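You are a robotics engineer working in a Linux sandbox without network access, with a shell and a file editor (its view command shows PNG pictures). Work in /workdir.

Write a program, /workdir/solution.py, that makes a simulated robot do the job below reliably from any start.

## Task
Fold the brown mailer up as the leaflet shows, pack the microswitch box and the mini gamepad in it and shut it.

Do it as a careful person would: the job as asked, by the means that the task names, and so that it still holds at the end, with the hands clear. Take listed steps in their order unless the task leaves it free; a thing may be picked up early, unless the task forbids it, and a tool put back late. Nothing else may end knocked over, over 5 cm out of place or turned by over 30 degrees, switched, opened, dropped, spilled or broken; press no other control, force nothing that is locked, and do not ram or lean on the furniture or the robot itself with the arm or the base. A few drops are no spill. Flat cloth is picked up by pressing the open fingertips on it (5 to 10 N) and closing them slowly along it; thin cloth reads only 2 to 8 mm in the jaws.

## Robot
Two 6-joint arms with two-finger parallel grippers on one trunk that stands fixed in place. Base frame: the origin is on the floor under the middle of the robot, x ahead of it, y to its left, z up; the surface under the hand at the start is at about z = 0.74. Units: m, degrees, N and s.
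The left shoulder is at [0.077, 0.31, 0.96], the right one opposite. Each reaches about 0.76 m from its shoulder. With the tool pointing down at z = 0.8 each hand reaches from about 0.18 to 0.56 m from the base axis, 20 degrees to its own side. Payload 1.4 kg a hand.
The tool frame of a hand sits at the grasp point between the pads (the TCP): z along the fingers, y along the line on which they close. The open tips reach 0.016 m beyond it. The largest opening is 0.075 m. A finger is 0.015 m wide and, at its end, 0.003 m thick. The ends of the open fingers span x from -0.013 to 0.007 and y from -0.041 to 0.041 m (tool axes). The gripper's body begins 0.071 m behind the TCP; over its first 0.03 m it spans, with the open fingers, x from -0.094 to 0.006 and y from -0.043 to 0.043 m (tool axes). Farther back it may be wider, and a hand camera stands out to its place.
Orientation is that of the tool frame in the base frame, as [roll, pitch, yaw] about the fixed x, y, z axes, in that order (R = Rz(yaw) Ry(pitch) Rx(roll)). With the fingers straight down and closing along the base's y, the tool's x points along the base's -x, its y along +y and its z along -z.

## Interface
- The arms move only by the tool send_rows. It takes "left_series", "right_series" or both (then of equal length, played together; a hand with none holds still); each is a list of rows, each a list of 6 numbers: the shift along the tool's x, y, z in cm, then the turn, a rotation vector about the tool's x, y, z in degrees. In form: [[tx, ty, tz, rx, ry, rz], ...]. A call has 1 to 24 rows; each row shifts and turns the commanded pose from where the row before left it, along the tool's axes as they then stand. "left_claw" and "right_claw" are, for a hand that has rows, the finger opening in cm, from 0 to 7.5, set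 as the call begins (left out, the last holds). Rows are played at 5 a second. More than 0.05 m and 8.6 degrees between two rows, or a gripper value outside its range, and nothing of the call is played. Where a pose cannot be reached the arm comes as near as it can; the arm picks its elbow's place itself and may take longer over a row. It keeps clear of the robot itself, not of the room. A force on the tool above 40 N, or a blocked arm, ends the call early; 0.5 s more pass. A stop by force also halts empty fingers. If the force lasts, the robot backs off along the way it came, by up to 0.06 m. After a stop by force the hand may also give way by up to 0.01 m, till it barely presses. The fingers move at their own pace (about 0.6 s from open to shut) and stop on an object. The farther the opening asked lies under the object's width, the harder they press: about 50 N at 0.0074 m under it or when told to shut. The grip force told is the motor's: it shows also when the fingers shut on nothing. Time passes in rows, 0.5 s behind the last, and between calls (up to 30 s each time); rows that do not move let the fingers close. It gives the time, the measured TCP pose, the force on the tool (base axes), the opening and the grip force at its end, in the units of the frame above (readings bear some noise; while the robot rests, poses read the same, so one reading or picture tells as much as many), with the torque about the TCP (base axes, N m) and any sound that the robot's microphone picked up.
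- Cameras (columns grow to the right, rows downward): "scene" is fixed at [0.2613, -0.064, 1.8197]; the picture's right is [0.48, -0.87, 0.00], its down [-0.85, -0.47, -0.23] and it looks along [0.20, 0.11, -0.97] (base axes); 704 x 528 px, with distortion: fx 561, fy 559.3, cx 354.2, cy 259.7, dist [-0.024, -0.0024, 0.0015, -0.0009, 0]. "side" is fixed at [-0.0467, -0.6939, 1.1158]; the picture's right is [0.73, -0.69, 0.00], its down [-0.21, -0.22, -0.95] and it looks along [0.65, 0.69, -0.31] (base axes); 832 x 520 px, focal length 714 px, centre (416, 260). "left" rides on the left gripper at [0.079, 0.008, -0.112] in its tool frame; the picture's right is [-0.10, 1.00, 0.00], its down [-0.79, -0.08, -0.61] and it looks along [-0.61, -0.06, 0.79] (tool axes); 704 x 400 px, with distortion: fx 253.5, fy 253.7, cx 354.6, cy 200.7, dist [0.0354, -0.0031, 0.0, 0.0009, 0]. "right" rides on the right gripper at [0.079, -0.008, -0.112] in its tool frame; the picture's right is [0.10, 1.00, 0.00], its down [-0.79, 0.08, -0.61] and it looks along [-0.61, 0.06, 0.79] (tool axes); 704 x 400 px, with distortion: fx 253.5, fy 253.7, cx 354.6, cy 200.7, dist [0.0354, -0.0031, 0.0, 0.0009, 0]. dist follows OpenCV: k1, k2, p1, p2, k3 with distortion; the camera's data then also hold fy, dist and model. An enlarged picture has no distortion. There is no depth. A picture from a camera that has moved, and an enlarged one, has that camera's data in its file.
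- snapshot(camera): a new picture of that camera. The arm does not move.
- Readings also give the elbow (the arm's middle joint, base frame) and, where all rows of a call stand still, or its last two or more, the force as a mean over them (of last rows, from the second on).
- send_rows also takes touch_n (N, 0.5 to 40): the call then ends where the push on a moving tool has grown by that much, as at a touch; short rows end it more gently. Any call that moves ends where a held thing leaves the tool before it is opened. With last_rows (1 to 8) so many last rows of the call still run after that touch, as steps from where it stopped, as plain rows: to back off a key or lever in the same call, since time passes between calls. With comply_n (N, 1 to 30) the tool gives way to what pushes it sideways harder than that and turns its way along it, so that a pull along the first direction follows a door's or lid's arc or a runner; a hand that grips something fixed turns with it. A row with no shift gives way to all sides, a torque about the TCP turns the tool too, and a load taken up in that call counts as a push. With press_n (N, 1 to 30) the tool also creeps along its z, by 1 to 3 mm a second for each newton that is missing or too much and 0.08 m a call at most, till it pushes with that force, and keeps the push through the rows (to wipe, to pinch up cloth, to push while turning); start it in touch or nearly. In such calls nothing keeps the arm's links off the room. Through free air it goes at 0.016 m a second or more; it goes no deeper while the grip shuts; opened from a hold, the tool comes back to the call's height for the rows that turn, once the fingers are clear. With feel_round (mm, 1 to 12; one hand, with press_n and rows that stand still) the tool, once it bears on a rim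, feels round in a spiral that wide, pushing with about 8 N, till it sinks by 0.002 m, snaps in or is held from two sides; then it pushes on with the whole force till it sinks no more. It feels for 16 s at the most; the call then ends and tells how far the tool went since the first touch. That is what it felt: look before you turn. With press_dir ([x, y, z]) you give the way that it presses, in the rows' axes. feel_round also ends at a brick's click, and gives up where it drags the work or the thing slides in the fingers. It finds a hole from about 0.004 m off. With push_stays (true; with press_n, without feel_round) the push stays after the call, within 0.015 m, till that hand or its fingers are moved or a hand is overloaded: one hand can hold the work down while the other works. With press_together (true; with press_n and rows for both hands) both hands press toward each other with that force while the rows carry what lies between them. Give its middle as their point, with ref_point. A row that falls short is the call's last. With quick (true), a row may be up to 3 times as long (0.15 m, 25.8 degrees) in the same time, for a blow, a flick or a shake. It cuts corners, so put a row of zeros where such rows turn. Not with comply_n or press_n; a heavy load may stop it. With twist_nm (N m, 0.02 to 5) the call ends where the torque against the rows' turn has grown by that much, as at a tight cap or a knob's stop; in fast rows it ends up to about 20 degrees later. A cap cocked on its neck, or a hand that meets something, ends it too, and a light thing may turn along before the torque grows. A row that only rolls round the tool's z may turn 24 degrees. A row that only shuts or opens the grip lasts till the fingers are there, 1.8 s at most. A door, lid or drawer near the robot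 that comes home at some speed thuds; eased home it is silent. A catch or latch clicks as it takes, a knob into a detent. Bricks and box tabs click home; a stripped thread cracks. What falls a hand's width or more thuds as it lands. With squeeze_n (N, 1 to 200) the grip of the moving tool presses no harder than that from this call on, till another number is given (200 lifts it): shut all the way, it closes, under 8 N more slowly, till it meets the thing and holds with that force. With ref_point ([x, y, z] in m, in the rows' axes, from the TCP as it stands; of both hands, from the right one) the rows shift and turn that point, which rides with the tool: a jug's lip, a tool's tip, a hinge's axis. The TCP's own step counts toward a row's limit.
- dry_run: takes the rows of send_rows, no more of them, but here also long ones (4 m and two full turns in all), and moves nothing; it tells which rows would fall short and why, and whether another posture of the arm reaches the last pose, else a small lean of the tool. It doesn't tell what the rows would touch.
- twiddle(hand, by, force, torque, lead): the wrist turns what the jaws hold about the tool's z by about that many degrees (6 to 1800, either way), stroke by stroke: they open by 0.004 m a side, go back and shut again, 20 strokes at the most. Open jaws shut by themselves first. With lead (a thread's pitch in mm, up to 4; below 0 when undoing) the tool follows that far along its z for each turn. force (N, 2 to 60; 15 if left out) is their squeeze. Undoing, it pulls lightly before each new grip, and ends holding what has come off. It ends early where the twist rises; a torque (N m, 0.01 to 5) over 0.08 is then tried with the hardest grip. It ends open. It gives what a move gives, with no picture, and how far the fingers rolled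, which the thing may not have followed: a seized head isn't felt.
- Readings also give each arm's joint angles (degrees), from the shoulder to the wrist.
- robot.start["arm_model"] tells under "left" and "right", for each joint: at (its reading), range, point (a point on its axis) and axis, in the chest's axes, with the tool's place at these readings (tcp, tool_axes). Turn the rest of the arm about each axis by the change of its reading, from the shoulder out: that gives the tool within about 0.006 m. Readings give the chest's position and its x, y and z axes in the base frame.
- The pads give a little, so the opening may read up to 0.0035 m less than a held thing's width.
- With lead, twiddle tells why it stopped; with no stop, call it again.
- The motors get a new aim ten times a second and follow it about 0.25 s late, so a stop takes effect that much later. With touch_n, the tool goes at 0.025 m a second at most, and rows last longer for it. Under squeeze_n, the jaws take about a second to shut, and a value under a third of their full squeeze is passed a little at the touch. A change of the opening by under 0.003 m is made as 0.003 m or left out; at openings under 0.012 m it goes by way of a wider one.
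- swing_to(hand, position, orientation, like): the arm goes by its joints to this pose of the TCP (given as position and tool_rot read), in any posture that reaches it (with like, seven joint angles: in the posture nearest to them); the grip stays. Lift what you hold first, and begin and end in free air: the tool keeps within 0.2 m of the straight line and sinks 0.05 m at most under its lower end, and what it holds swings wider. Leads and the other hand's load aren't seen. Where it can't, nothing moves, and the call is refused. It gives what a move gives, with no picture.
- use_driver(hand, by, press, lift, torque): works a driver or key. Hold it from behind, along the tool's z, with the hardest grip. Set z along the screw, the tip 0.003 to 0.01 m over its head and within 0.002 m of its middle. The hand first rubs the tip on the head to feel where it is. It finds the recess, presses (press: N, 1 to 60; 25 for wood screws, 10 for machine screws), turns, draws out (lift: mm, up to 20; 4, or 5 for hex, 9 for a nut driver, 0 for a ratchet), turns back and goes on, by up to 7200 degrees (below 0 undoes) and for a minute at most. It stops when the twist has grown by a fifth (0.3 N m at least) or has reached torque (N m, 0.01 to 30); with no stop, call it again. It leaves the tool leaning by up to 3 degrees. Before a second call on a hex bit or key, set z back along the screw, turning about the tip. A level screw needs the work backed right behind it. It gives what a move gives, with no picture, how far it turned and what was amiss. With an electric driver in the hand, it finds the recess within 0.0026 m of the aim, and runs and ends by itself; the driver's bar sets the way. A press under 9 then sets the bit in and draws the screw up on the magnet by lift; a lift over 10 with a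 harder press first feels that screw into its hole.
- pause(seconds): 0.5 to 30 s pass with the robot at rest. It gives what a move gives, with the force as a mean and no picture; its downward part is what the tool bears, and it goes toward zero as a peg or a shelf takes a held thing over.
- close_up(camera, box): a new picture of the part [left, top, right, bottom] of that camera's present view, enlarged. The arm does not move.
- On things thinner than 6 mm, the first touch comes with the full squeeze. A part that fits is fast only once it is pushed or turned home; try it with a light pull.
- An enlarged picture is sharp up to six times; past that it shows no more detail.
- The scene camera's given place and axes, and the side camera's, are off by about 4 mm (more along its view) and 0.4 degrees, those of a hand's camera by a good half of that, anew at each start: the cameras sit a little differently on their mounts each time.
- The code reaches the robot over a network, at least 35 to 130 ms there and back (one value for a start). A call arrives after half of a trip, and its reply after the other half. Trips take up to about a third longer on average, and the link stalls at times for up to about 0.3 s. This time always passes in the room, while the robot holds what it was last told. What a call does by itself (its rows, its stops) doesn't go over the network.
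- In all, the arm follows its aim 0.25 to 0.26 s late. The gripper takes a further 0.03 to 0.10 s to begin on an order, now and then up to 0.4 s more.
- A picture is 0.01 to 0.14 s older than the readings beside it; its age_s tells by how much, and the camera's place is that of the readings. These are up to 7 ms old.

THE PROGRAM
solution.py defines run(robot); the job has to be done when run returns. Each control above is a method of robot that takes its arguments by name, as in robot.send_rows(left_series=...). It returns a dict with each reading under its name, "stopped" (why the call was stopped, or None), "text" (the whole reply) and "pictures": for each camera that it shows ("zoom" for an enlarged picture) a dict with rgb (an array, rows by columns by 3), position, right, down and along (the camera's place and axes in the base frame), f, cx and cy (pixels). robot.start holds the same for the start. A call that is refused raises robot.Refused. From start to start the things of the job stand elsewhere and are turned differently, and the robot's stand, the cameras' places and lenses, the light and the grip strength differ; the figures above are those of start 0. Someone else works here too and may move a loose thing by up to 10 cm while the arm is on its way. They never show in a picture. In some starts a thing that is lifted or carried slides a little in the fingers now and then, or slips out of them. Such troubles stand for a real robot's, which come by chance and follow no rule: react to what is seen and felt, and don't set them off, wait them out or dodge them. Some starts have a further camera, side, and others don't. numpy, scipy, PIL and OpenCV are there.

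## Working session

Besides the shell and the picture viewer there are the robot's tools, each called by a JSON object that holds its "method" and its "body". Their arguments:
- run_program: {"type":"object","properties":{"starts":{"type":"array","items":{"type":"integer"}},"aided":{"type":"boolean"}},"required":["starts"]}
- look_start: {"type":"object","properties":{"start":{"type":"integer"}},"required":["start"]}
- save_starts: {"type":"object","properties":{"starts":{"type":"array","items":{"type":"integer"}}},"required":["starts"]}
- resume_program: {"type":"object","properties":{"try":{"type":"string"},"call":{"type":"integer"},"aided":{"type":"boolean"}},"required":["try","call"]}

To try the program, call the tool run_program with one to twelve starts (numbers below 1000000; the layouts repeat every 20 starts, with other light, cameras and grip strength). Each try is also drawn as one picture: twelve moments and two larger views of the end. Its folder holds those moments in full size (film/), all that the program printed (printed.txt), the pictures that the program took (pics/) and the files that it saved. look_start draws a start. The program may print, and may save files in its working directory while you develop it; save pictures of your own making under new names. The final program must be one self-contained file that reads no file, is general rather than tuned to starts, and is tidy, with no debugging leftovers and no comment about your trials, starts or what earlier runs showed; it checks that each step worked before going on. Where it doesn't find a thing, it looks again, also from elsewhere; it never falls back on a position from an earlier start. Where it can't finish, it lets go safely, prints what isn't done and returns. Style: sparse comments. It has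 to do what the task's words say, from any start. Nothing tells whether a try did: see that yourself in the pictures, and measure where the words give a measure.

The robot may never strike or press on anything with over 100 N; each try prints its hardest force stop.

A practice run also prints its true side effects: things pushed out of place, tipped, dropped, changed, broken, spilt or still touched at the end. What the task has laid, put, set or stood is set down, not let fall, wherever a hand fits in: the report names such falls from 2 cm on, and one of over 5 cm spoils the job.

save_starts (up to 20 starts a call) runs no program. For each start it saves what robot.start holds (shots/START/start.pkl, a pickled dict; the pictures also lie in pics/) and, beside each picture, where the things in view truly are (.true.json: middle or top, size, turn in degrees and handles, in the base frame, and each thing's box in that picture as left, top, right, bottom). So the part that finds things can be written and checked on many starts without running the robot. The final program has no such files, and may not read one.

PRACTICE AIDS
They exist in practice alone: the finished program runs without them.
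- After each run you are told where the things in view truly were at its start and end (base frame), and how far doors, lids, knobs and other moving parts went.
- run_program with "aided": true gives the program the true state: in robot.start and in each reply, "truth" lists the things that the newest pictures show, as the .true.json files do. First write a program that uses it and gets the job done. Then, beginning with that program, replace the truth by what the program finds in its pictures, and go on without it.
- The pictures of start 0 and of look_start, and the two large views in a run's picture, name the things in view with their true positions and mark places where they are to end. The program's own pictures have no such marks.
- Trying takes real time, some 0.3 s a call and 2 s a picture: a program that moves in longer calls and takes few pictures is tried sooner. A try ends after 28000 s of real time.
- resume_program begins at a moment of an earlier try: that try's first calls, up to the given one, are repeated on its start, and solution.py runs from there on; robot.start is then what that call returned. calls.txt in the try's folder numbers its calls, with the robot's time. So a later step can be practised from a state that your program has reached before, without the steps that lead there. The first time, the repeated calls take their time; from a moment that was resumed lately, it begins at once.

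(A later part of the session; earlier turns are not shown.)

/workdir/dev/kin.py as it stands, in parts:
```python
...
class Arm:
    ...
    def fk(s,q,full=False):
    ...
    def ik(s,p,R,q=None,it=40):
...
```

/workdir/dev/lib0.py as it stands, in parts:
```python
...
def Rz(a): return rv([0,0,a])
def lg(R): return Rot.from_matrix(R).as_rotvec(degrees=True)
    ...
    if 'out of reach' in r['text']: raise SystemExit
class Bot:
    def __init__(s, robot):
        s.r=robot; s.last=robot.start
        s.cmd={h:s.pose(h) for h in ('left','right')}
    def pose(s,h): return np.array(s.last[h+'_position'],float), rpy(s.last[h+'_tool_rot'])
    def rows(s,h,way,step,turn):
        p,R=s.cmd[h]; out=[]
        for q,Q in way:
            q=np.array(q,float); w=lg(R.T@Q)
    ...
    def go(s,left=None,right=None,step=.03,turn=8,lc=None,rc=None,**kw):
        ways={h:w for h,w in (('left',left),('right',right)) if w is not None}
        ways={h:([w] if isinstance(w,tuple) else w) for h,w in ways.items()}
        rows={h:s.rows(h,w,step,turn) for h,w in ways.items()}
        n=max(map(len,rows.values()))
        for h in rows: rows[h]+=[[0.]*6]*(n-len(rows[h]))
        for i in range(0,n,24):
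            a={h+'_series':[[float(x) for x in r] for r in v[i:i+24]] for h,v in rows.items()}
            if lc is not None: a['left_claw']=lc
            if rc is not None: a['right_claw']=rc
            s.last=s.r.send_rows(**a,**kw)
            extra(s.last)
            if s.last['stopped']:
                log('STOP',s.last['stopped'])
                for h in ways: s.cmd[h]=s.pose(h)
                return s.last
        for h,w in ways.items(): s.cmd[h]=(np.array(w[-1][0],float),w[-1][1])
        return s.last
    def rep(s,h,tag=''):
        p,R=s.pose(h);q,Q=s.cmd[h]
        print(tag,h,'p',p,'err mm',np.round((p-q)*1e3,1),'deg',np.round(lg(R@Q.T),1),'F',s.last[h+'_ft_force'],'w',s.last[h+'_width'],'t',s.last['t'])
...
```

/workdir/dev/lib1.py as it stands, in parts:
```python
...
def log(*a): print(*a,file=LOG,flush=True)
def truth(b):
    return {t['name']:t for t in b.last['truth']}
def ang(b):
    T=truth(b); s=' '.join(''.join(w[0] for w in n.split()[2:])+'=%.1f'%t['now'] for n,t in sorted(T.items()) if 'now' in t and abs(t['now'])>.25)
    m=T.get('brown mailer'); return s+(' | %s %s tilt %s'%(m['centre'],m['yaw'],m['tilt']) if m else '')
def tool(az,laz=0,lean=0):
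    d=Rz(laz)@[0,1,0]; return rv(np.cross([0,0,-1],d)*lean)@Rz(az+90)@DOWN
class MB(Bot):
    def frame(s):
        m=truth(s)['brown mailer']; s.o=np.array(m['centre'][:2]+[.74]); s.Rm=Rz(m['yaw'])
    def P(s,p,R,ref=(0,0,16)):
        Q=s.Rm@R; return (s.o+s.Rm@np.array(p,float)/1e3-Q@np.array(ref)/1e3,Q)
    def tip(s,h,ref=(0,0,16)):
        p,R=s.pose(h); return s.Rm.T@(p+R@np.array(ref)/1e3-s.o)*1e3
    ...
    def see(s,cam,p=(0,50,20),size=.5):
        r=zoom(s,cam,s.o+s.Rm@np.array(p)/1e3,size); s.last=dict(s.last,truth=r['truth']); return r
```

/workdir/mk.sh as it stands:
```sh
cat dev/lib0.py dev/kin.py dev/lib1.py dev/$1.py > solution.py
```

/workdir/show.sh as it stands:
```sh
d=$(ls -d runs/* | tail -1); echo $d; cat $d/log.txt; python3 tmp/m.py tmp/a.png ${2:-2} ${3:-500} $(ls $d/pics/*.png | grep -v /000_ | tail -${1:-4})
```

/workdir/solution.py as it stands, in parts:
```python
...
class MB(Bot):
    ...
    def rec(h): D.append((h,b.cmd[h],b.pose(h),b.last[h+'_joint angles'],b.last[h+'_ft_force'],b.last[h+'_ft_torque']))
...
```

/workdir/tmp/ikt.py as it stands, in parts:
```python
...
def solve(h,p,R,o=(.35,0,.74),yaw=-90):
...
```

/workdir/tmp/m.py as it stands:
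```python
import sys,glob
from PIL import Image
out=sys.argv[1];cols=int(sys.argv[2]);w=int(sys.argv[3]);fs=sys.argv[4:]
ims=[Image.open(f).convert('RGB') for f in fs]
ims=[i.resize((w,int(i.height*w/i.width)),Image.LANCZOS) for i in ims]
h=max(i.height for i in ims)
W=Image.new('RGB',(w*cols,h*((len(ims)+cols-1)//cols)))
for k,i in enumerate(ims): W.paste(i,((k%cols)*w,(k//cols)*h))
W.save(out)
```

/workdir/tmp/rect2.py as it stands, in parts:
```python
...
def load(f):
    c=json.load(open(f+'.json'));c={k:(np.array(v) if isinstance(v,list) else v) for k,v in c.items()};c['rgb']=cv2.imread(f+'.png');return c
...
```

{"method": "run_program", "body": {"starts": [7], "aided": true}}

```text
start 7: the program ran to its end; ended at 31 s after 20 calls; force stops 0; side effects: none; picture: runs/011_start7/film.png
truly, at the start (base frame, m): brown mailer middle [0.412, -0.028, 0.741], turned -83.0 degrees; microswitch box middle [0.514, -0.332, 0.748], turned -22.0 degrees; brown mailer inside top [0.416, -0.027, 0.743], turned -83.0 degrees; mini gamepad middle [0.439, 0.347, 0.748], turned -146.0 degrees; brown mailer right front ear middle [0.347, -0.145, 0.741], turned to -0.0 degrees (shut 90.0, open 0.0); brown mailer front wall middle [0.332, -0.038, 0.741], turned to 0.0 degrees (shut 90.0, open 0.0); brown mailer right outer wall middle [0.428, -0.145, 0.741], turned to -0.0 degrees (shut 90.0, open 0.0); brown mailer right wall top middle [0.432, -0.177, 0.741], turned to -0.0 degrees (shut 90.0, open 0.0); brown mailer right inner wall middle [0.436, -0.209, 0.741], turned to -0.0 degrees (shut 90.0, open 0.0); brown mailer left front ear middle [0.32, 0.069, 0.741], turned to -0.0 degrees (shut 90.0, open 0.0); brown mailer right back ear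 middle [0.505, -0.124, 0.741], turned to 0.0 degrees (shut 90.0, open 0.0); brown mailer back wall middle [0.493, -0.017, 0.741], turned to -0.0 degrees (shut 90.0, open 0.0); brown mailer left outer wall middle [0.397, 0.089, 0.741], turned to -0.0 degrees (shut 90.0, open 0.0); brown mailer left wall top middle [0.393, 0.122, 0.741], turned to -0.0 degrees (shut 90.0, open 0.0); brown mailer left back ear middle [0.477, 0.089, 0.741], turned to 0.0 degrees (shut 90.0, open 0.0); brown mailer right lid wing middle [0.584, -0.105, 0.741], turned to 0.0 degrees (shut 90.0, open 0.0)
truly, at the end (base frame, m): brown mailer middle [0.412, -0.028, 0.741], turned -83.0 degrees; microswitch box middle [0.514, -0.332, 0.748], turned -22.0 degrees; brown mailer inside top [0.416, -0.027, 0.743], turned -83.0 degrees; mini gamepad middle [0.439, 0.347, 0.748], turned -146.0 degrees; brown mailer right back ear middle [0.505, -0.124, 0.741], turned to 0.0 degrees (shut 90.0, open 0.0); brown mailer right inner wall middle [0.436, -0.209, 0.741], turned to -0.0 degrees (shut 90.0, open 0.0); brown mailer right wall top middle [0.432, -0.177, 0.741], turned to -0.0 degrees (shut 90.0, open 0.0); brown mailer right lid wing middle [0.584, -0.105, 0.741], turned to 0.0 degrees (shut 90.0, open 0.0); brown mailer right outer wall middle [0.428, -0.145, 0.741], turned to -0.0 degrees (shut 90.0, open 0.0); brown mailer back wall middle [0.493, -0.017, 0.741], turned to -0.0 degrees (shut 90.0, open 0.0); brown mailer right front ear middle [0.347, -0.145, 0.741], turned to -0.0 degrees (shut 90.0, open 0.0); brown mailer lid middle [0.572, -0.007, 0.741], turned to -0.0 degrees (shut 90.0, open 0.0); brown mailer tuck flap middle [0.647, 0.003, 0.741], turned to -0.0 degrees (shut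 90.0, open 0.0); brown mailer front wall middle [0.332, -0.038, 0.741], turned to 0.0 degrees (shut 90.0, open 0.0); brown mailer left lid wing middle [0.559, 0.091, 0.741], turned to 0.0 degrees (shut 90.0, open 0.0); brown mailer left back ear middle [0.477, 0.089, 0.741], turned to 0.0 degrees (shut 90.0, open 0.0)
truly, parts that move: brown mailer right front ear turns from 90 (shut) to 0 (open) degrees: -0 at the start, -0 to -0 on the way, -0 at the end; brown mailer front wall turns from 90 (shut) to 0 (open) degrees: 0 at the start, 0 to 0 on the way, 0 at the end; brown mailer right outer wall turns from 90 (shut) to 0 (open) degrees: -0 at the start, -0 to -0 on the way, -0 at the end; brown mailer right wall top turns from 90 (shut) to 0 (open) degrees: -0 at the start, -0 to -0 on the way, -0 at the end; brown mailer right inner wall turns from 90 (shut) to 0 (open) degrees: -0 at the start, -0 to -0 on the way, -0 at the end; brown mailer left front ear turns from 90 (shut) to 0 (open) degrees: -0 at the start, -0 to -0 on the way, -0 at the end; brown mailer right back ear turns from 90 (shut) to 0 (open) degrees: 0 at the start, 0 to 0 on the way, 0 at the end; brown mailer back wall turns from 90 (shut) to 0 (open) degrees: -0 at the start, -0 to -0 on the way, -0 at the end
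```

```bash
cd /workdir; cat > tmp/st.py <<'E'
exec(open('dev/lib0.py').read());exec(open('dev/kin.py').read())
import glob
D,M=pickle.load(open(sorted(glob.glob('runs/*/stiff.pkl'))[-1],'rb'))
X=[];Y=[]
for h,c,m,q,F,T in D:
    A=Arm(M[h],np.array([0,0,.96]));q=np.array(q)[[0,1,3,4,5,6]]
    a,R,pts,axs=A.fk(q,True);J=np.vstack([np.cross(axs,a-pts).T,axs.T])
    dq=np.linalg.solve(J,np.r_[m[0]-c[0],np.radians(lg(m[1]@c[1].T))]);tau=J.T@np.r_[F,T]
    X.append(dq);Y.append(tau)
    if len(X)<12: print(np.round(np.degrees(dq),2),np.round(tau,2),F)
X=np.array(X);Y=np.array(Y)
for i in range(6):
    k=X[:,i]@Y[:,i]/(X[:,i]@X[:,i]);print(i,k,np.std(Y[:,i]-k*X[:,i]),np.std(Y[:,i]))
E
python3 tmp/st.py
```

```text
Traceback (most recent call last):
  File "/workdir/tmp/st.py", line 3, in <module>
    D,M=pickle.load(open(sorted(glob.glob('runs/*/stiff.pkl'))[-1],'rb'))
                         ~~~~~~~~~~~~~~~~~~~~~~~~~~~~~~~~~~~~~^^^^
IndexError: list index out of range
```

```bash
cd /workdir; cat runs/011_start7/log.txt; tail -3 runs/011_start7/calls.txt
```

```text
   >> right hand out of reach, approached as far as the arm can: row 4 (row 4: the arm can't take that pose from this posture; short by 0.005 m and 0.0 degrees)
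18 27.4 s send_rows
19 29.1 s send_rows
20 30.6 s send_rows
```

```bash
cd /workdir; python3 - <<'E'
s=open('dev/lib0.py').read()
s=s.replace("""        for h,w in ways.items(): s.cmd[h]=(np.array(w[-1][0],float),w[-1][1])
""","""        for h,w in ways.items():
            s.cmd[h]=(np.array(w[-1][0],float),w[-1][1])
            pickle.dump((h,s.cmd[h],s.pose(h),s.last[h+'_joint angles'],s.last[h+'_ft_force'],s.last[h+'_ft_torque']),REC); REC.flush()
""").replace("class Bot:","REC=open('rec.pkl','wb')\nclass Bot:")
open('dev/lib0.py','w').write(s)
E
cat > dev/e3.py <<'E'
def run(robot):
    b=MB(robot); b.frame()
    RL=tool(-60,-60,15)
    b.go(left=b.P([-50,10,100],RL),right=b.P([200,-60,100],tool(0,90,10)),lc=0,rc=3)
    b.see('scene')
    b.go(left=b.P([-50,10,15],RL)); b.go(left=b.P([-50,10,-22],RL),step=.004); b.rep('left')
    for name,x0,y0,lean,pen in (('inner',212,25,10,14),('ear',133,-75,10,14)):
        log(name); b.frame()
        RR=tool(0,90,lean); ref=(0,15,16)
        if (RR@[0,1,0])[0]<0: ref=(0,-15,16)
        def g(x,z,show=True,**k):
            b.go(right=b.P([x0+x,y0,z],RR,ref),**k)
            if show: log('%.0f %.1f'%(x,z),'tip',np.round(b.tip('right',ref),1),'F',np.round(b.Rm.T@b.last['right_ft_force'],1),ang(b).split('tilt')[0])
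        g(10,50,False);g(10,12,False);g(10,-3,step=.003)
        z0=b.tip('right',ref)[2]
        g(10,z0-.5)
        for x in (0,-pen):g(x,z0-.5,step=.003)
        g(-pen-1,z0+18,step=.01)
        b.see('side',[x0,y0,10],.15)
        g(-pen-6,z0+30,step=.01)
        b.see('side',[x0,y0,10],.15)
        g(20,40)
    b.go(right=b.P([170,-130,40],tool(45)),rc=0)
    for d,r in (([0,0,15],0),([0,0,-8],0),([0,0,-20],0),([10,0,-20],0),([-10,0,-20],0),([0,10,-20],0),([0,-10,-20],0),([0,0,-20],5),([0,0,-20],-5),([0,0,-8],0),([0,0,15],0)):
        b.go(right=b.P(np.array([170,-120,0])+d,Rz(r)@tool(45)),step=.004)
    robot.close_up(camera='scene',box=[0,0,20,20])
E
sh mk.sh e3
python3 - <<'E'
s=open('tmp/st.py').read()
s=s.replace("D,M=pickle.load(open(sorted(glob.glob('runs/*/stiff.pkl'))[-1],'rb'))","""M=pickle.load(open('/workdir/shots/7/start.pkl','rb'))['arm_model'];D=[]
f=open(sorted(glob.glob('/workdir/runs/*/rec.pkl'))[-1],'rb')
while f.peek(1): D.append(pickle.load(f))""").replace("if len(X)<12:","if len(X)>len(D)-8:")
open('tmp/st.py','w').write(s)
E
```

```text
(no output)
```

{"method": "run_program", "body": {"starts": [7], "aided": true}}

```text
start 7: the program ran to its end; ended at 51 s after 39 calls; force stops 0; side effects: mailer is still touched; picture: runs/012_start7/film.png
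truly, at the start (base frame, m): brown mailer middle [0.412, -0.028, 0.741], turned -83.0 degrees; microswitch box middle [0.514, -0.332, 0.748], turned -22.0 degrees; brown mailer inside top [0.416, -0.027, 0.743], turned -83.0 degrees; mini gamepad middle [0.439, 0.347, 0.748], turned -146.0 degrees; brown mailer right front ear middle [0.347, -0.145, 0.741], turned to -0.0 degrees (shut 90.0, open 0.0); brown mailer front wall middle [0.332, -0.038, 0.741], turned to 0.0 degrees (shut 90.0, open 0.0); brown mailer right outer wall middle [0.428, -0.145, 0.741], turned to -0.0 degrees (shut 90.0, open 0.0); brown mailer right wall top middle [0.432, -0.177, 0.741], turned to -0.0 degrees (shut 90.0, open 0.0); brown mailer right inner wall middle [0.436, -0.209, 0.741], turned to -0.0 degrees (shut 90.0, open 0.0); brown mailer left front ear middle [0.32, 0.069, 0.741], turned to -0.0 degrees (shut 90.0, open 0.0); brown mailer right back ear middle [0.505, -0.124, 0.741], turned to 0.0 degrees (shut 90.0, open 0.0); brown mailer back wall middle [0.493, -0.017, 0.741], turned to -0.0 degrees (shut 90.0, open 0.0); brown mailer left outer wall middle [0.397, 0.089, 0.741], turned to -0.0 degrees (shut 90.0, open 0.0); brown mailer left wall top middle [0.393, 0.122, 0.741], turned to -0.0 degrees (shut 90.0, open 0.0); brown mailer left back ear middle [0.477, 0.089, 0.741], turned to 0.0 degrees (shut 90.0, open 0.0); brown mailer right lid wing middle [0.584, -0.105, 0.741], turned to 0.0 degrees (shut 90.0, open 0.0)
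truly, at the end (base frame, m): brown mailer middle [0.413, -0.028, 0.741], turned -83.0 degrees; microswitch box middle [0.514, -0.332, 0.748], turned -22.0 degrees; brown mailer inside top [0.417, -0.028, 0.743], turned -83.0 degrees; mini gamepad middle [0.439, 0.347, 0.748], turned -146.0 degrees; brown mailer left outer wall middle [0.398, 0.089, 0.741], turned to 0.0 degrees (shut 90.0, open 0.0); brown mailer right front ear middle [0.348, -0.145, 0.742], turned to 0.2 degrees (shut 90.0, open 0.0); brown mailer left back ear middle [0.478, 0.089, 0.742], turned to 0.0 degrees (shut 90.0, open 0.0); brown mailer back wall middle [0.493, -0.018, 0.741], turned to 0.0 degrees (shut 90.0, open 0.0); brown mailer left wall top middle [0.394, 0.122, 0.742], turned to -0.0 degrees (shut 90.0, open 0.0); brown mailer left front ear middle [0.32, 0.068, 0.742], turned to 0.0 degrees (shut 90.0, open 0.0); brown mailer front wall middle [0.333, -0.038, 0.742], turned to 0.0 degrees (shut 90.0, open 0.0); brown mailer right inner wall middle [0.436, -0.209, 0.742], turned to 0.5 degrees (shut 90.0, open 0.0); brown mailer right wall top middle [0.432, -0.178, 0.742], turned to 0.3 degrees (shut 90.0, open 0.0); brown mailer left inner wall middle [0.39, 0.153, 0.742], turned to -0.0 degrees (shut 90.0, open 0.0); brown mailer right outer wall middle [0.428, -0.145, 0.742], turned to 0.0 degrees (shut 90.0, open 0.0); brown mailer left lid wing middle [0.56, 0.09, 0.741], turned to 0.0 degrees (shut 90.0, open 0.0)
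truly, parts that move: brown mailer right front ear turns from 90 (shut) to 0 (open) degrees: -0 at the start, -0 to 0.2 on the way, 0.2 at the end; brown mailer front wall turns from 90 (shut) to 0 (open) degrees: 0 at the start, 0 to 0 on the way, 0 at the end; brown mailer right outer wall turns from 90 (shut) to 0 (open) degrees: -0 at the start, -0 to 6.4 on the way, 0 at the end; brown mailer right wall top turns from 90 (shut) to 0 (open) degrees: -0 at the start, -0 to 5.1 on the way, 0.3 at the end; brown mailer right inner wall turns from 90 (shut) to 0 (open) degrees: -0 at the start, -0 to 4.6 on the way, 0.5 at the end; brown mailer left front ear turns from 90 (shut) to 0 (open) degrees: -0 at the start, -0 to -0 on the way, 0 at the end; brown mailer right back ear turns from 90 (shut) to 0 (open) degrees: 0 at the start, 0 to 0 on the way, 0 at the end; brown mailer back wall turns from 90 (shut) to 0 (open) degrees: -0 at the start, -0 to -0 on the way, 0 at the end
```

```bash
cd /workdir; sh show.sh 5 3 400; python3 tmp/st.py
```

```text
runs/012_start7
 l tip [-49.1  11.8   4.2] err [ 0.9  1.7 26.1] [ 0.5 -0.1  0.3] F [-4.3 -5.8 12.6]  | [0.412, -0.028, 0.741] -83.0 tilt 0 
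inner
10 -3.0 tip [221.9  26.1  -0.2] F [-0.2 -0.6  0.5]  | [0.412, -0.028, 0.741] -83.0 
10 -0.7 tip [221.7  26.    0.5] F [-0.   0.7  0.5]  | [0.412, -0.028, 0.741] -83.0 
0 -0.7 tip [215.9  25.4  -0.3] F [ 1.2 -1.1 -0.2]  | [0.412, -0.028, 0.741] -83.0 
-14 -0.7 tip [206.7  25.3  -0.3] F [1.8 1.9 0.3]  | [0.413, -0.028, 0.741] -83.0 
-15 17.8 tip [206.   24.6  11.9] F [ 1.9 -0.6 -1.9] riw=1.6 row=3.6 rwt=1.9 | [0.413, -0.028, 0.741] -83.0 
-20 29.8 tip [203.6  24.8  24. ] F [ 3.   0.1 -0.6] riw=4.6 row=6.4 rwt=5.1 | [0.413, -0.028, 0.741] -83.0 
20 40.0 tip [233.7  23.9  36. ] F [ 0.1  7.1 -1.4] riw=0.5 rwt=0.4 | [0.413, -0.028, 0.741] -83.0 
ear
10 -3.0 tip [143.  -72.8  -0.2] F [ 1.6 -5.4  4.6] riw=0.5 rwt=0.4 | [0.413, -0.028, 0.741] -83.0 
10 -0.7 tip [142.8 -73.1   0.3] F [-0.6  1.1  0.3] riw=0.5 rwt=0.4 | [0.413, -0.028, 0.741] -83.0 
0 -0.7 tip [133.4 -74.5   0. ] F [ 0.6 -2.3  1.5] riw=0.5 rwt=0.3 | [0.413, -0.028, 0.741] -83.0 
-14 -0.7 tip [125.1 -75.5   0.3] F [ 4.  -2.3  1.2] riw=0.5 rwt=0.3 | [0.413, -0.028, 0.741] -83.0 
-15 17.8 tip [122.5 -74.4  13.8] F [ 1.8  0.3 -1.7] riw=0.5 rwt=0.3 | [0.413, -0.028, 0.741] -83.0 
-20 29.8 tip [115.7 -75.7  26.1] F [ 1.5 -0.6 -1. ] riw=0.5 rwt=0.3 | [0.413, -0.028, 0.741] -83.0 
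20 40.0 tip [151.5 -73.6  37.7] F [-1.4  2.1 -1.1] riw=0.5 rwt=0.3 | [0.413, -0.028, 0.741] -83.0 
[ 1.2  -2.89 -1.36  3.74 -1.17  1.3 ] [ 1.2  -4.33 -2.23  0.43 -0.41  0.16] [-1.6, 4.1, 16.6]
[-0.18 -2.92 -0.74  3.96  1.17 -0.28] [-0.34 -3.11 -0.75  1.13  0.41 -0.02] [-1.4, -1.9, 14.3]
[ 0.87 -2.7  -0.67  5.12  0.1   0.98] [ 0.95 -3.19 -0.47  1.37 -0.24  0.23] [-4.3, 2.2, 15.0]
[ 0.23 -2.74 -1.89  3.06  0.2   0.13] [ 0.15 -4.31 -2.91 -0.01  0.13 -0.07] [2.0, 1.2, 15.5]
[ 0.36 -2.81 -1.29  4.    0.17  1.16] [ 0.27 -3.34 -0.97  1.05  0.16  0.12] [-2.2, 0.4, 15.0]
[ 0.66 -2.79 -1.2   4.13  0.17 -0.14] [ 0.46 -3.29 -1.52  0.65  0.08 -0.06] [-0.5, 1.2, 13.5]
[ 0.24 -0.85 -0.92  1.77 -0.22  0.54] [ 0.12 -1.08 -0.16  0.47  0.04  0.06] [-1.2, 0.1, 5.2]
[ 0.31  0.55 -0.07 -0.17 -0.17  0.21] [-0.09  0.24 -0.59 -0.69  0.06 -0.09] [2.1, 0.3, -2.9]
0 55.43555496624265 0.23011467446985517 0.4834848666706397
1 67.12441772396276 0.6581860650828472 1.614715676629621
2 72.416192921736 1.135681442230068 1.3579634449497935
3 13.075950171668008 0.8980708857802785 0.9681253328763876
4 15.46496602147227 0.12397942305239912 0.19741719449128542
5 8.934827448819245 0.05910423246950504 0.10389326836611656
```

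View /workdir/tmp/a.png

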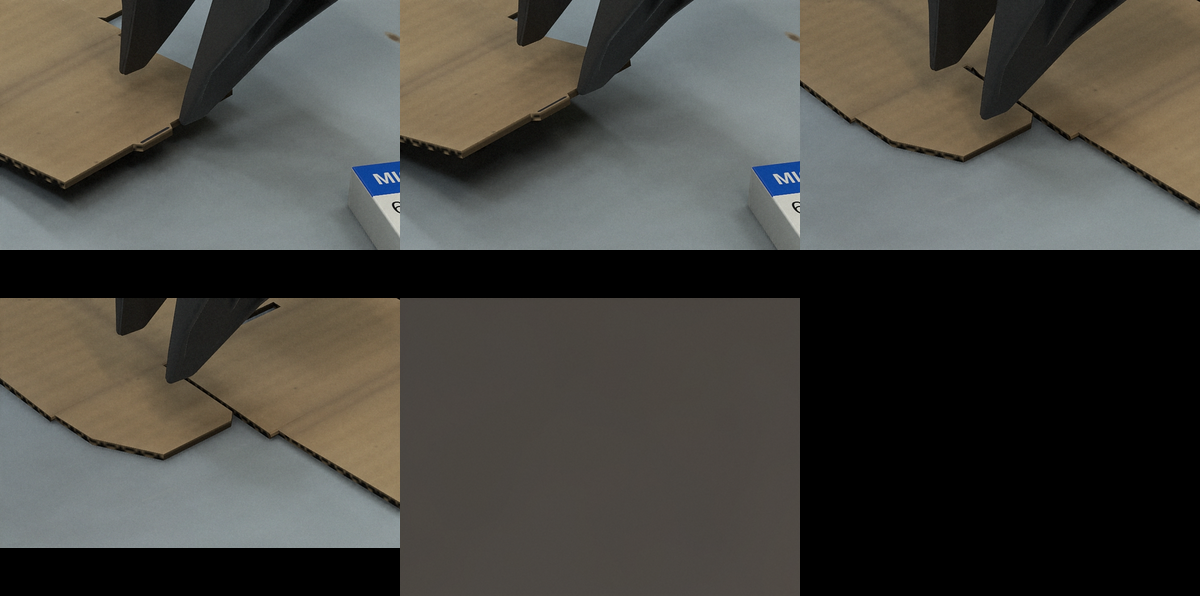

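```bash
cd /workdir
cat >> dev/lib1.py <<'E'
    def F(s,h,p,R,f,ref=(0,0,16)):
        P,Q=s.P(p,R,ref)
        if not hasattr(s,'A'): s.A={k:Arm(s.r.start['arm_model'][k],np.array([0,0,.96])) for k in ('left','right')}
        A=s.A[h]; q,e=A.ik(P,Q,np.array(s.last[h+'_joint angles'])[[0,1,3,4,5,6]])
        a,_,pts,axs=A.fk(q,True); c=P+Q@np.array(ref)/1e3
        dq=np.cross(axs,c-pts)@(s.Rm@np.array(f,float))/np.array([80,80,80,11,11,11])
        p0,R0=A.fk(q); p1,R1=A.fk(q+np.degrees(dq))
        return (P+p1-p0,R1@R0.T@Q)
E
cat > dev/e3.py <<'E'
def run(robot):
    b=MB(robot); b.frame()
    RL=tool(-45,-80,30)
    b.go(left=b.P([-65,25,100],RL),right=b.P([150,-100,100],tool(90,0,10)),lc=0,rc=3.5)
    b.see('scene')
    b.go(left=b.P([-65,25,15],RL)); b.go(left=b.P([-65,25,2],RL),step=.003); b.go(left=b.F('left',[-65,25,4],RL,[0,0,-18]),step=.004,turn=3); b.rep('left')
    b.frame()
    RR=tool(90,0,12); ref=(0,17.5,16)
    if (RR@[0,1,0])[1]>0: ref=(0,-17.5,16)
    def W(y,z,f=(0,0)): return b.F('right',[65,y,z],RR,[0,f[0],f[1]],ref)
    def g(w,tag=None,**k):
        b.go(right=w,**k)
        if tag is not None: log(tag,'tip',np.round(b.tip('right',ref),1),'F',np.round(b.Rm.T@b.last['right_ft_force'],1),ang(b).split('tilt')[0])
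    def arc(t,r,f=0):
        c,s=np.cos(np.radians(t)),np.sin(np.radians(t)); return W(-51.5-r*c,z0+r*s,(f*c,-f*s))
    g(W(-120,40));g(W(-120,12));g(W(-120,-4),'touch',step=.003)
    z0=b.tip('right',ref)[2]
    g(W(-110,z0),'edge',step=.003); g(W(-108,z0,(7,0)),'push',step=.004,turn=3)
    b.see('side',[65,-100,10],.15)
    g([arc(t,57,7) for t in (8,16)],'16',step=.02)
    b.see('side',[65,-100,10],.15)
    g([arc(t,57,5) for t in (24,32,40,48)],'48',step=.02)
    b.see('side',[65,-80,30],.2)
    g([arc(t,r) for t,r in ((60,45),(70,40))],'70',step=.01)
    for top in (90,110,130,150):
        g([arc(t,42) for t in range(70,top+1,10)],top,step=.01)
        if top==130: b.see('side',[65,-50,30],.25)
        g([arc(t,42) for t in range(top,top-41,-10)],'back40',step=.01)
        g([arc(top-55,42)],'back55',step=.01)
    g(W(-70,100),'off')
    for i in range(3):
        b.last=robot.pause(seconds=10); log(ang(b))
    b.see('side',[0,-50,30],.35)
E
sh mk.sh e3
```

```text
(no output)
```

{"method": "run_program", "body": {"starts": [1], "aided": true}}

```text
start 1: the program ran to its end; ended at 76 s after 34 calls; force stops 0; side effects: mailer is still touched; picture: runs/013_start1/film.png
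truly, at the start (base frame, m): brown mailer middle [0.431, 0.042, 0.741], turned -82.0 degrees; microswitch box middle [0.471, -0.23, 0.748], turned -154.0 degrees; brown mailer inside top [0.435, 0.043, 0.743], turned -82.0 degrees; mini gamepad middle [0.57, 0.373, 0.748], turned -156.0 degrees; brown mailer left inner wall middle [0.405, 0.223, 0.741], turned to -0.0 degrees (shut 90.0, open 0.0); brown mailer right inner wall middle [0.456, -0.139, 0.741], turned to -0.0 degrees (shut 90.0, open 0.0); brown mailer left wall top middle [0.409, 0.191, 0.741], turned to -0.0 degrees (shut 90.0, open 0.0)
truly, at the end (base frame, m): brown mailer middle [0.432, 0.042, 0.741], turned -81.0 degrees; microswitch box middle [0.471, -0.23, 0.748], turned -154.0 degrees; brown mailer inside top [0.435, 0.042, 0.743], turned -81.0 degrees; mini gamepad middle [0.57, 0.373, 0.748], turned -156.0 degrees; brown mailer left outer wall middle [0.414, 0.158, 0.742], turned to 0.1 degrees (shut 90.0, open 0.0); brown mailer left back ear middle [0.494, 0.16, 0.742], turned to 0.0 degrees (shut 90.0, open 0.0); brown mailer left wall top middle [0.409, 0.191, 0.742], turned to -0.0 degrees (shut 90.0, open 0.0); brown mailer back wall middle [0.512, 0.054, 0.741], turned to 0.0 degrees (shut 90.0, open 0.0); brown mailer left front ear middle [0.337, 0.136, 0.742], turned to 0.0 degrees (shut 90.0, open 0.0); brown mailer left inner wall middle [0.404, 0.222, 0.742], turned to -0.0 degrees (shut 90.0, open 0.0); brown mailer right front ear middle [0.369, -0.076, 0.742], turned to -0.0 degrees (shut 90.0, open 0.0); brown mailer front wall middle [0.352, 0.03, 0.742], turned to 0.0 degrees (shut 90.0, open 0.0); brown mailer right outer wall middle [0.449, -0.075, 0.742],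 turned to 0.0 degrees (shut 90.0, open 0.0); brown mailer left lid wing middle [0.576, 0.163, 0.741], turned to 0.0 degrees (shut 90.0, open 0.0); brown mailer right wall top middle [0.454, -0.107, 0.742], turned to -0.0 degrees (shut 90.0, open 0.0); brown mailer lid middle [0.59, 0.066, 0.742], turned to -0.0 degrees (shut 90.0, open 0.0)
truly, parts that move: brown mailer left inner wall turns from 90 (shut) to 0 (open) degrees: -0 at the start, -0 to -0 on the way, -0 at the end; brown mailer right inner wall turns from 90 (shut) to 0 (open) degrees: -0 at the start, -0 to -0 on the way, -0 at the end; brown mailer left wall top turns from 90 (shut) to 0 (open) degrees: -0 at the start, -0 to -0 on the way, -0 at the end; brown mailer right front ear turns from 90 (shut) to 0 (open) degrees: -0 at the start, -0 to -0 on the way, -0 at the end; brown mailer left outer wall turns from 90 (shut) to 0 (open) degrees: -0 at the start, -0 to 0.1 on the way, 0.1 at the end; brown mailer left back ear turns from 90 (shut) to 0 (open) degrees: 0 at the start, 0 to 0 on the way, 0 at the end; brown mailer back wall turns from 90 (shut) to 0 (open) degrees: -0 at the start, -0 to -0 on the way, 0 at the end; brown mailer right wall top turns from 90 (shut) to 0 (open) degrees: -0 at the start, -0 to -0 on the way, -0 at the end
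```

```bash
cd /workdir; sh show.sh 6 3 400
```

```text
runs/013_start1
 l tip [-69.4  25.    0.5] err [34.9 42.8 46.1] [ 7.9 -9.   0.1] F [ 0.4  1.6 16.2]  | [0.431, 0.042, 0.741] -82.0 tilt 0 
touch tip [  64.2 -120.2    3.9] F [-0.3  0.9  4.2]  | [0.431, 0.042, 0.741] -82.0 
edge tip [  65.1 -111.5    5. ] F [-0.8 -0.2 -0.3]  | [0.431, 0.042, 0.741] -82.0 
push tip [ 51.9 -65.9  18.8] F [ 0.9 -1.3 -0.4]  | [0.431, 0.042, 0.741] -81.0 
16 tip [ 54.8 -67.3  26.9] F [-0.5 -0.1 -0.9]  | [0.431, 0.042, 0.741] -81.0 
48 tip [ 61.8 -75.6  41.4] F [ 1.3 -2.2 -0.8]  | [0.431, 0.042, 0.741] -81.0 
70 tip [ 65.  -63.7  42.7] F [ 2.3 -3.   0.7]  | [0.431, 0.042, 0.741] -81.0 
90 tip [ 65.  -51.4  47.9] F [ 1.4 -2.6  0.9]  | [0.431, 0.042, 0.741] -81.0 
back40 tip [ 67.6 -80.4  33.2] F [-1.1  1.2 -0.1]  | [0.431, 0.042, 0.741] -81.0 
back55 tip [ 67.9 -87.4  25.8] F [-1.4  2.  -0.3]  | [0.431, 0.042, 0.741] -81.0 
110 tip [ 63.8 -37.3  44.8] F [ 5.3 -8.5  1.2]  | [0.431, 0.042, 0.741] -81.0 
back40 tip [ 68.2 -66.2  39.2] F [-6.5  6.8 -3.2]  | [0.431, 0.042, 0.741] -81.0 
back55 tip [ 67.7 -77.   34.2] F [-1.1  2.4 -0.7]  | [0.431, 0.042, 0.741] -81.0 
130 tip [ 65.3 -25.1  37.7] F [ 2.1 -3.3  0. ]  | [0.431, 0.042, 0.741] -81.0 
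back40 tip [ 68.5 -52.3  42.6] F [-1.4  2.   0.5]  | [0.431, 0.042, 0.741] -81.0 
back55 tip [ 67.3 -63.7  40.9] F [-2.9  3.5 -1. ]  | [0.431, 0.042, 0.741] -81.0 
150 tip [ 67.9 -16.1  25.2] F [ 1.8 -3.   0. ]  | [0.431, 0.042, 0.741] -81.0 
back40 tip [ 67.1 -37.2  39.8] F [-5.1  8.7 -2.7]  | [0.431, 0.042, 0.741] -81.0 
back55 tip [ 67.1 -48.2  41.5] F [-1.2  3.4 -0.3]  | [0.431, 0.042, 0.741] -81.0 
off tip [ 63.1 -68.8  95.4] F [ 3.  -1.8  0.1]  | [0.431, 0.042, 0.741] -81.0 
 | [0.432, 0.042, 0.741] -81.0 tilt 0
 | [0.432, 0.042, 0.741] -81.0 tilt 0
 | [0.432, 0.042, 0.741] -81.0 tilt 0
```

View /workdir/tmp/a.png

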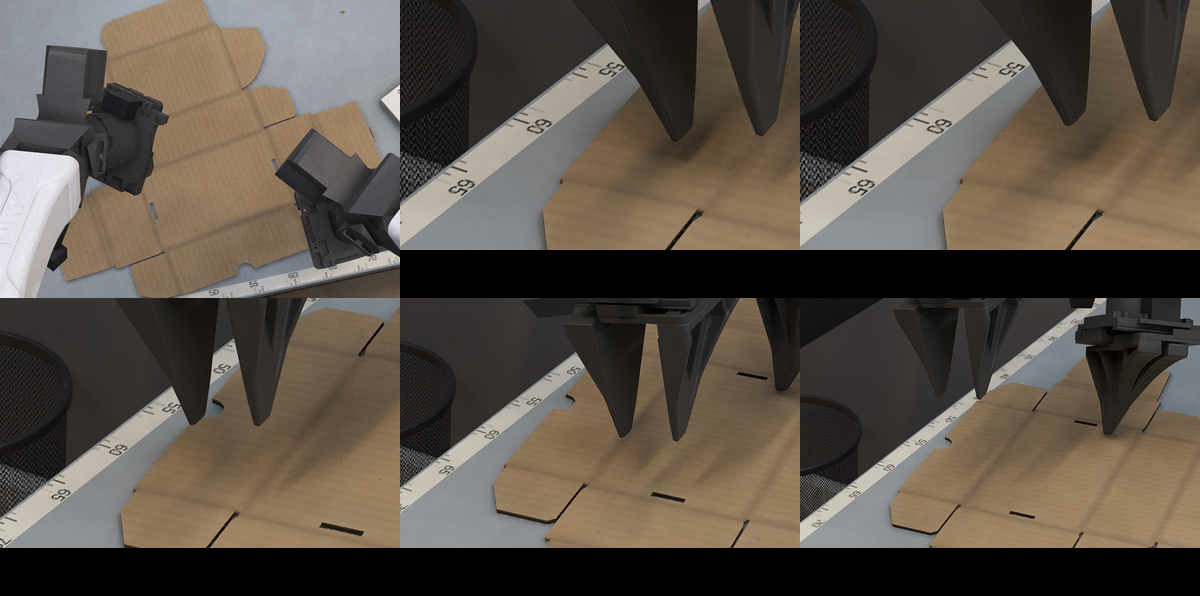

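```bash
cd /workdir; python3 - <<'E'
s=open('dev/e3.py').read()
s=s.replace("""    g(W(-110,z0),'edge',step=.003); g(W(-108,z0,(7,0)),'push',step=.004,turn=3)
""","""    g(W(-116,z0,(1,-1.5)),'slide',step=.003,turn=2)
    g(W(-100,z0,(1.5,-1.5)),'edge',step=.003,turn=2)
    y0=b.tip('right',ref)[1]
    g(W(y0,z0,(7,-3)),'push',step=.004,turn=2)
    y0=b.tip('right',ref)[1]+110
""").replace("W(-51.5-r*c,z0+r*s","W(y0-51.5-r*c,z0+r*s").replace("arc(t,57,","arc(t,58,").replace("'16',step=.02)","'16',step=.02)\n    if 'fw' not in ang(b): return b.see('side',[65,-100,10],.15)")
open('dev/e3.py','w').write(s)
E
sh mk.sh e3
```

```text
(no output)
```

{"method": "run_program", "body": {"starts": [1], "aided": true}}

```text
start 1: the program ran to its end; ended at 77 s after 35 calls; force stops 0; side effects: mailer is still touched; picture: runs/014_start1/film.png
truly, at the start (base frame, m): brown mailer middle [0.431, 0.042, 0.741], turned -82.0 degrees; microswitch box middle [0.471, -0.23, 0.748], turned -154.0 degrees; brown mailer inside top [0.435, 0.043, 0.743], turned -82.0 degrees; mini gamepad middle [0.57, 0.373, 0.748], turned -156.0 degrees; brown mailer left inner wall middle [0.405, 0.223, 0.741], turned to -0.0 degrees (shut 90.0, open 0.0); brown mailer right inner wall middle [0.456, -0.139, 0.741], turned to -0.0 degrees (shut 90.0, open 0.0); brown mailer left wall top middle [0.409, 0.191, 0.741], turned to -0.0 degrees (shut 90.0, open 0.0)
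truly, at the end (base frame, m): brown mailer middle [0.441, 0.041, 0.741], turned -76.0 degrees; microswitch box middle [0.471, -0.23, 0.748], turned -154.0 degrees; brown mailer inside top [0.445, 0.042, 0.743], turned -76.0 degrees; mini gamepad middle [0.57, 0.373, 0.748], turned -156.0 degrees; brown mailer left outer wall middle [0.412, 0.155, 0.742], turned to 0.1 degrees (shut 90.0, open 0.0); brown mailer left back ear middle [0.492, 0.164, 0.742], turned to 0.0 degrees (shut 90.0, open 0.0); brown mailer left wall top middle [0.404, 0.187, 0.742], turned to -0.0 degrees (shut 90.0, open 0.0); brown mailer back wall middle [0.519, 0.06, 0.741], turned to 0.0 degrees (shut 90.0, open 0.0); brown mailer left front ear middle [0.337, 0.125, 0.742], turned to 0.0 degrees (shut 90.0, open 0.0); brown mailer left inner wall middle [0.396, 0.218, 0.742], turned to -0.0 degrees (shut 90.0, open 0.0); brown mailer right front ear middle [0.39, -0.083, 0.742], turned to 0.0 degrees (shut 90.0, open 0.0); brown mailer front wall middle [0.363, 0.021, 0.742], turned to 0.5 degrees (shut 90.0, open 0.0); brown mailer left lid wing middle [0.572, 0.175, 0.742], turned to 0.0 degrees (shut 90.0, open 0.0); brown mailer right outer wall middle [0.47, -0.074, 0.742], turned to 0.1 degrees (shut 90.0, open 0.0); brown mailer lid middle [0.596, 0.08, 0.742], turned to -0.0 degrees (shut 90.0, open 0.0); brown mailer right wall top middle [0.478, -0.106, 0.742], turned to -0.0 degrees (shut 90.0, open 0.0)
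truly, parts that move: brown mailer left inner wall turns from 90 (shut) to 0 (open) degrees: -0 at the start, -0 to -0 on the way, -0 at the end; brown mailer right inner wall turns from 90 (shut) to 0 (open) degrees: -0 at the start, -0 to -0 on the way, -0 at the end; brown mailer left wall top turns from 90 (shut) to 0 (open) degrees: -0 at the start, -0 to -0 on the way, -0 at the end; brown mailer right front ear turns from 90 (shut) to 0 (open) degrees: -0 at the start, -0 to -0 on the way, 0 at the end; brown mailer left outer wall turns from 90 (shut) to 0 (open) degrees: -0 at the start, -0 to 0.1 on the way, 0.1 at the end; brown mailer left back ear turns from 90 (shut) to 0 (open) degrees: 0 at the start, 0 to 0 on the way, 0 at the end; brown mailer back wall turns from 90 (shut) to 0 (open) degrees: -0 at the start, -0 to -0 on the way, 0 at the end; brown mailer right wall top turns from 90 (shut) to 0 (open) degrees: -0 at the start, -0 to -0 on the way, -0 at the end
```

```bash
cd /workdir; sh show.sh 6 3 400 | sed 's/| \[.*//'
```

```text
runs/014_start1
 l tip [-69.2  24.3   0.4] err [35.1 42.2 46. ] [ 7.6 -8.9 -0.1] F [-0.6 -1.9 16. ]  
touch tip [  64.  -119.9    3.7] F [-0.5  1.   5.5]  
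slide tip [  66.  -116.4    4.5] F [ 1.  -1.1  1.4]  
edge tip [  66.2 -105.3    3.8] F [ 0.5 -4.2  1.6]  
push tip [ 71.9 -93.4   5.4] F [-4.2  1.3 -1. ]  
16 tip [ 57.9 -57.2  25.8] F [-0.8 -0.2 -0.8] fw=0.5 
48 tip [ 61.8 -59.2  42. ] F [ 1.4 -0.8 -0.5] fw=0.5 
70 tip [ 65.  -48.9  41.9] F [ 5.1 -7.5  0.7] fw=0.5 
90 tip [ 65.4 -34.7  46.9] F [ 2.4 -3.4  0.2] fw=0.5 
back40 tip [ 69.6 -63.8  32.9] F [-2.3  2.3 -0.8] fw=0.5 
back55 tip [ 68.2 -68.9  25.7] F [-1.5  2.2 -0.3] fw=0.5 
110 tip [ 64.3 -20.2  43.6] F [-1.1  1.1 -1.2] fw=0.5 
back40 tip [ 68.6 -51.2  40.1] F [-1.6  3.2 -1.5] fw=0.5 
back55 tip [ 68.9 -61.   35. ] F [-1.5  2.1 -0.7] fw=0.5 
130 tip [66.  -8.  36.6] F [ 3.  -5.1  1. ] fw=0.5 
back40 tip [ 67.8 -34.8  41.9] F [-1.2  2.6 -0.6] fw=0.5 
back55 tip [ 67.5 -46.3  41.5] F [-2.7  3.  -1.2] fw=0.5 
150 tip [65.5  2.4 26.5] F [ 3.  -5.4  1.1] fw=0.5 
back40 tip [ 65.5 -18.9  40.6] F [-2.1  3.4 -0.9] fw=0.5 
back55 tip [ 66.2 -31.   42.3] F [-5.4  9.1 -2.7] fw=0.5 
off tip [ 64.8 -67.   98.4] F [-0.3  2.3 -3.8] fw=0.5 
fw=0.5 
fw=0.5 
fw=0.5 
```

View /workdir/tmp/a.png

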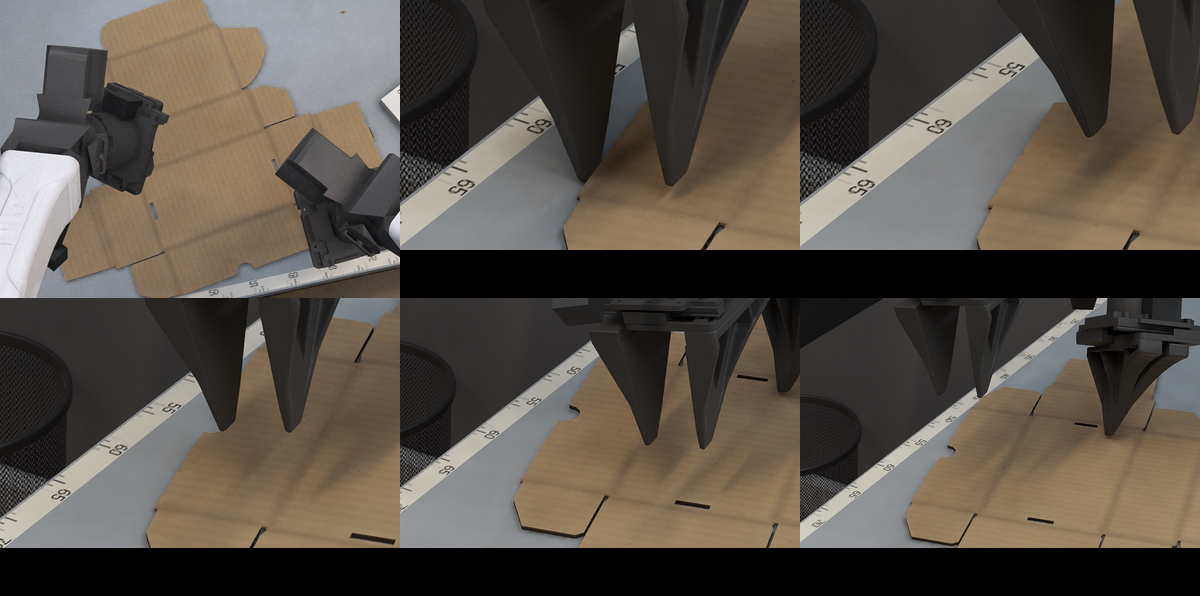

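```bash
cd /workdir
cat > dev/e4.py <<'E'
def run(robot):
    b=MB(robot); b.frame()
    RL=tool(0,-90,40)
    H=[-15,35]
    b.go(left=b.P(H+[100],RL),right=b.P([150,-130,100],tool(90,0,10)),lc=0,rc=3.5)
    b.see('scene')
    b.go(left=b.P(H+[15],RL)); b.go(left=b.P(H+[2],RL),step=.003); b.go(left=b.F('left',H+[4],RL,[0,0,-16]),step=.004,turn=3); b.rep('left')
    for lean,N in ((12,1.5),(12,3),(5,2),(25,2),(40,2),(25,4)):
        b.frame()
        RR=tool(90,0,lean); ref=(0,17.5,16)
        if (RR@[0,1,0])[1]>0: ref=(0,-17.5,16)
        def W(y,z,f=(0,0)): return b.F('right',[25,y,z],RR,[0,f[0],f[1]],ref)
        out=[]
        def g(w,tag=None,**k):
            b.go(right=w,**k)
            if tag is not None: out.append('%s %s %s %.1f'%(tag,np.round(b.tip('right',ref)[1:],1),np.round(b.Rm.T@b.last['right_ft_force'],0)[1:],truth(b)['brown mailer front wall']['now']))
        g(W(-120,40));g(W(-120,12));g(W(-120,-3),'touch',step=.003)
        z0=b.tip('right',ref)[2]
        g(W(-116,z0,(1,-2)),step=.003,turn=2)
        g(W(-100,z0,(2,-2)),'edge',step=.003,turn=2)
        y0=b.tip('right',ref)[1]
        g(W(y0,z0,(N,-1)),'push',step=.004,turn=2)
        y0=b.tip('right',ref)[1]
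        g(W(y0+1,z0+10,(N,1)),'lift',step=.02)
        g(W(y0+1,z0+10,(N,1)),'wait')
        log(lean,N,' | '.join(out))
        g(W(-125,30))
    b.see('side',[0,-50,30],.35)
E
sh mk.sh e4
```

```text
(no output)
```

{"method": "run_program", "body": {"starts": [1], "aided": true}}

```text
start 1: the program ran to its end; ended at 76 s after 60 calls; force stops 0; side effects: mailer is still touched; picture: runs/015_start1/film.png
truly, at the start (base frame, m): brown mailer middle [0.431, 0.042, 0.741], turned -82.0 degrees; microswitch box middle [0.471, -0.23, 0.748], turned -154.0 degrees; brown mailer inside top [0.435, 0.043, 0.743], turned -82.0 degrees; mini gamepad middle [0.57, 0.373, 0.748], turned -156.0 degrees; brown mailer left inner wall middle [0.405, 0.223, 0.741], turned to -0.0 degrees (shut 90.0, open 0.0); brown mailer right inner wall middle [0.456, -0.139, 0.741], turned to -0.0 degrees (shut 90.0, open 0.0); brown mailer left wall top middle [0.409, 0.191, 0.741], turned to -0.0 degrees (shut 90.0, open 0.0)
truly, at the end (base frame, m): brown mailer middle [0.431, 0.042, 0.741], turned -82.0 degrees; microswitch box middle [0.471, -0.23, 0.748], turned -154.0 degrees; brown mailer inside top [0.435, 0.043, 0.743], turned -82.0 degrees; mini gamepad middle [0.57, 0.373, 0.748], turned -156.0 degrees; brown mailer back wall middle [0.511, 0.053, 0.741], turned to 0.0 degrees (shut 90.0, open 0.0); brown mailer front wall middle [0.351, 0.031, 0.742], turned to 0.7 degrees (shut 90.0, open 0.0); brown mailer right front ear middle [0.367, -0.076, 0.742], turned to -0.0 degrees (shut 90.0, open 0.0); brown mailer left back ear middle [0.494, 0.16, 0.742], turned to 0.0 degrees (shut 90.0, open 0.0); brown mailer left outer wall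 middle [0.414, 0.159, 0.741], turned to 0.0 degrees (shut 90.0, open 0.0); brown mailer lid middle [0.59, 0.065, 0.742], turned to -0.0 degrees (shut 90.0, open 0.0); brown mailer left wall top middle [0.409, 0.191, 0.742], turned to -0.0 degrees (shut 90.0, open 0.0); brown mailer left front ear middle [0.337, 0.137, 0.742], turned to 0.0 degrees (shut 90.0, open 0.0); brown mailer right back ear middle [0.525, -0.053, 0.742], turned to 0.0 degrees (shut 90.0, open 0.0); brown mailer left lid wing middle [0.576, 0.162, 0.742], turned to 0.0 degrees (shut 90.0, open 0.0); brown mailer right outer wall middle [0.447, -0.075, 0.741], turned to 0.0 degrees (shut 90.0, open 0.0); brown mailer left inner wall middle [0.405, 0.223, 0.742], turned to -0.0 degrees (shut 90.0, open 0.0)
truly, parts that move: brown mailer left inner wall turns from 90 (shut) to 0 (open) degrees: -0 at the start, -0 to -0 on the way, -0 at the end; brown mailer right inner wall turns from 90 (shut) to 0 (open) degrees: -0 at the start, -0 to -0 on the way, -0 at the end; brown mailer left wall top turns from 90 (shut) to 0 (open) degrees: -0 at the start, -0 to -0 on the way, -0 at the end; brown mailer back wall turns from 90 (shut) to 0 (open) degrees: -0 at the start, -0 to -0 on the way, 0 at the end; brown mailer right front ear turns from 90 (shut) to 0 (open) degrees: -0 at the start, -0 to -0 on the way, -0 at the end; brown mailer left back ear turns from 90 (shut) to 0 (open) degrees: 0 at the start, 0 to 0 on the way, 0 at the end; brown mailer left outer wall turns from 90 (shut) to 0 (open) degrees: -0 at the start, -0 to -0 on the way, 0 at the end; brown mailer front wall turns from 90 (shut) to 0 (open) degrees: 0 at the start, 0 to 5.4 on the way, 0.7 at the end
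```

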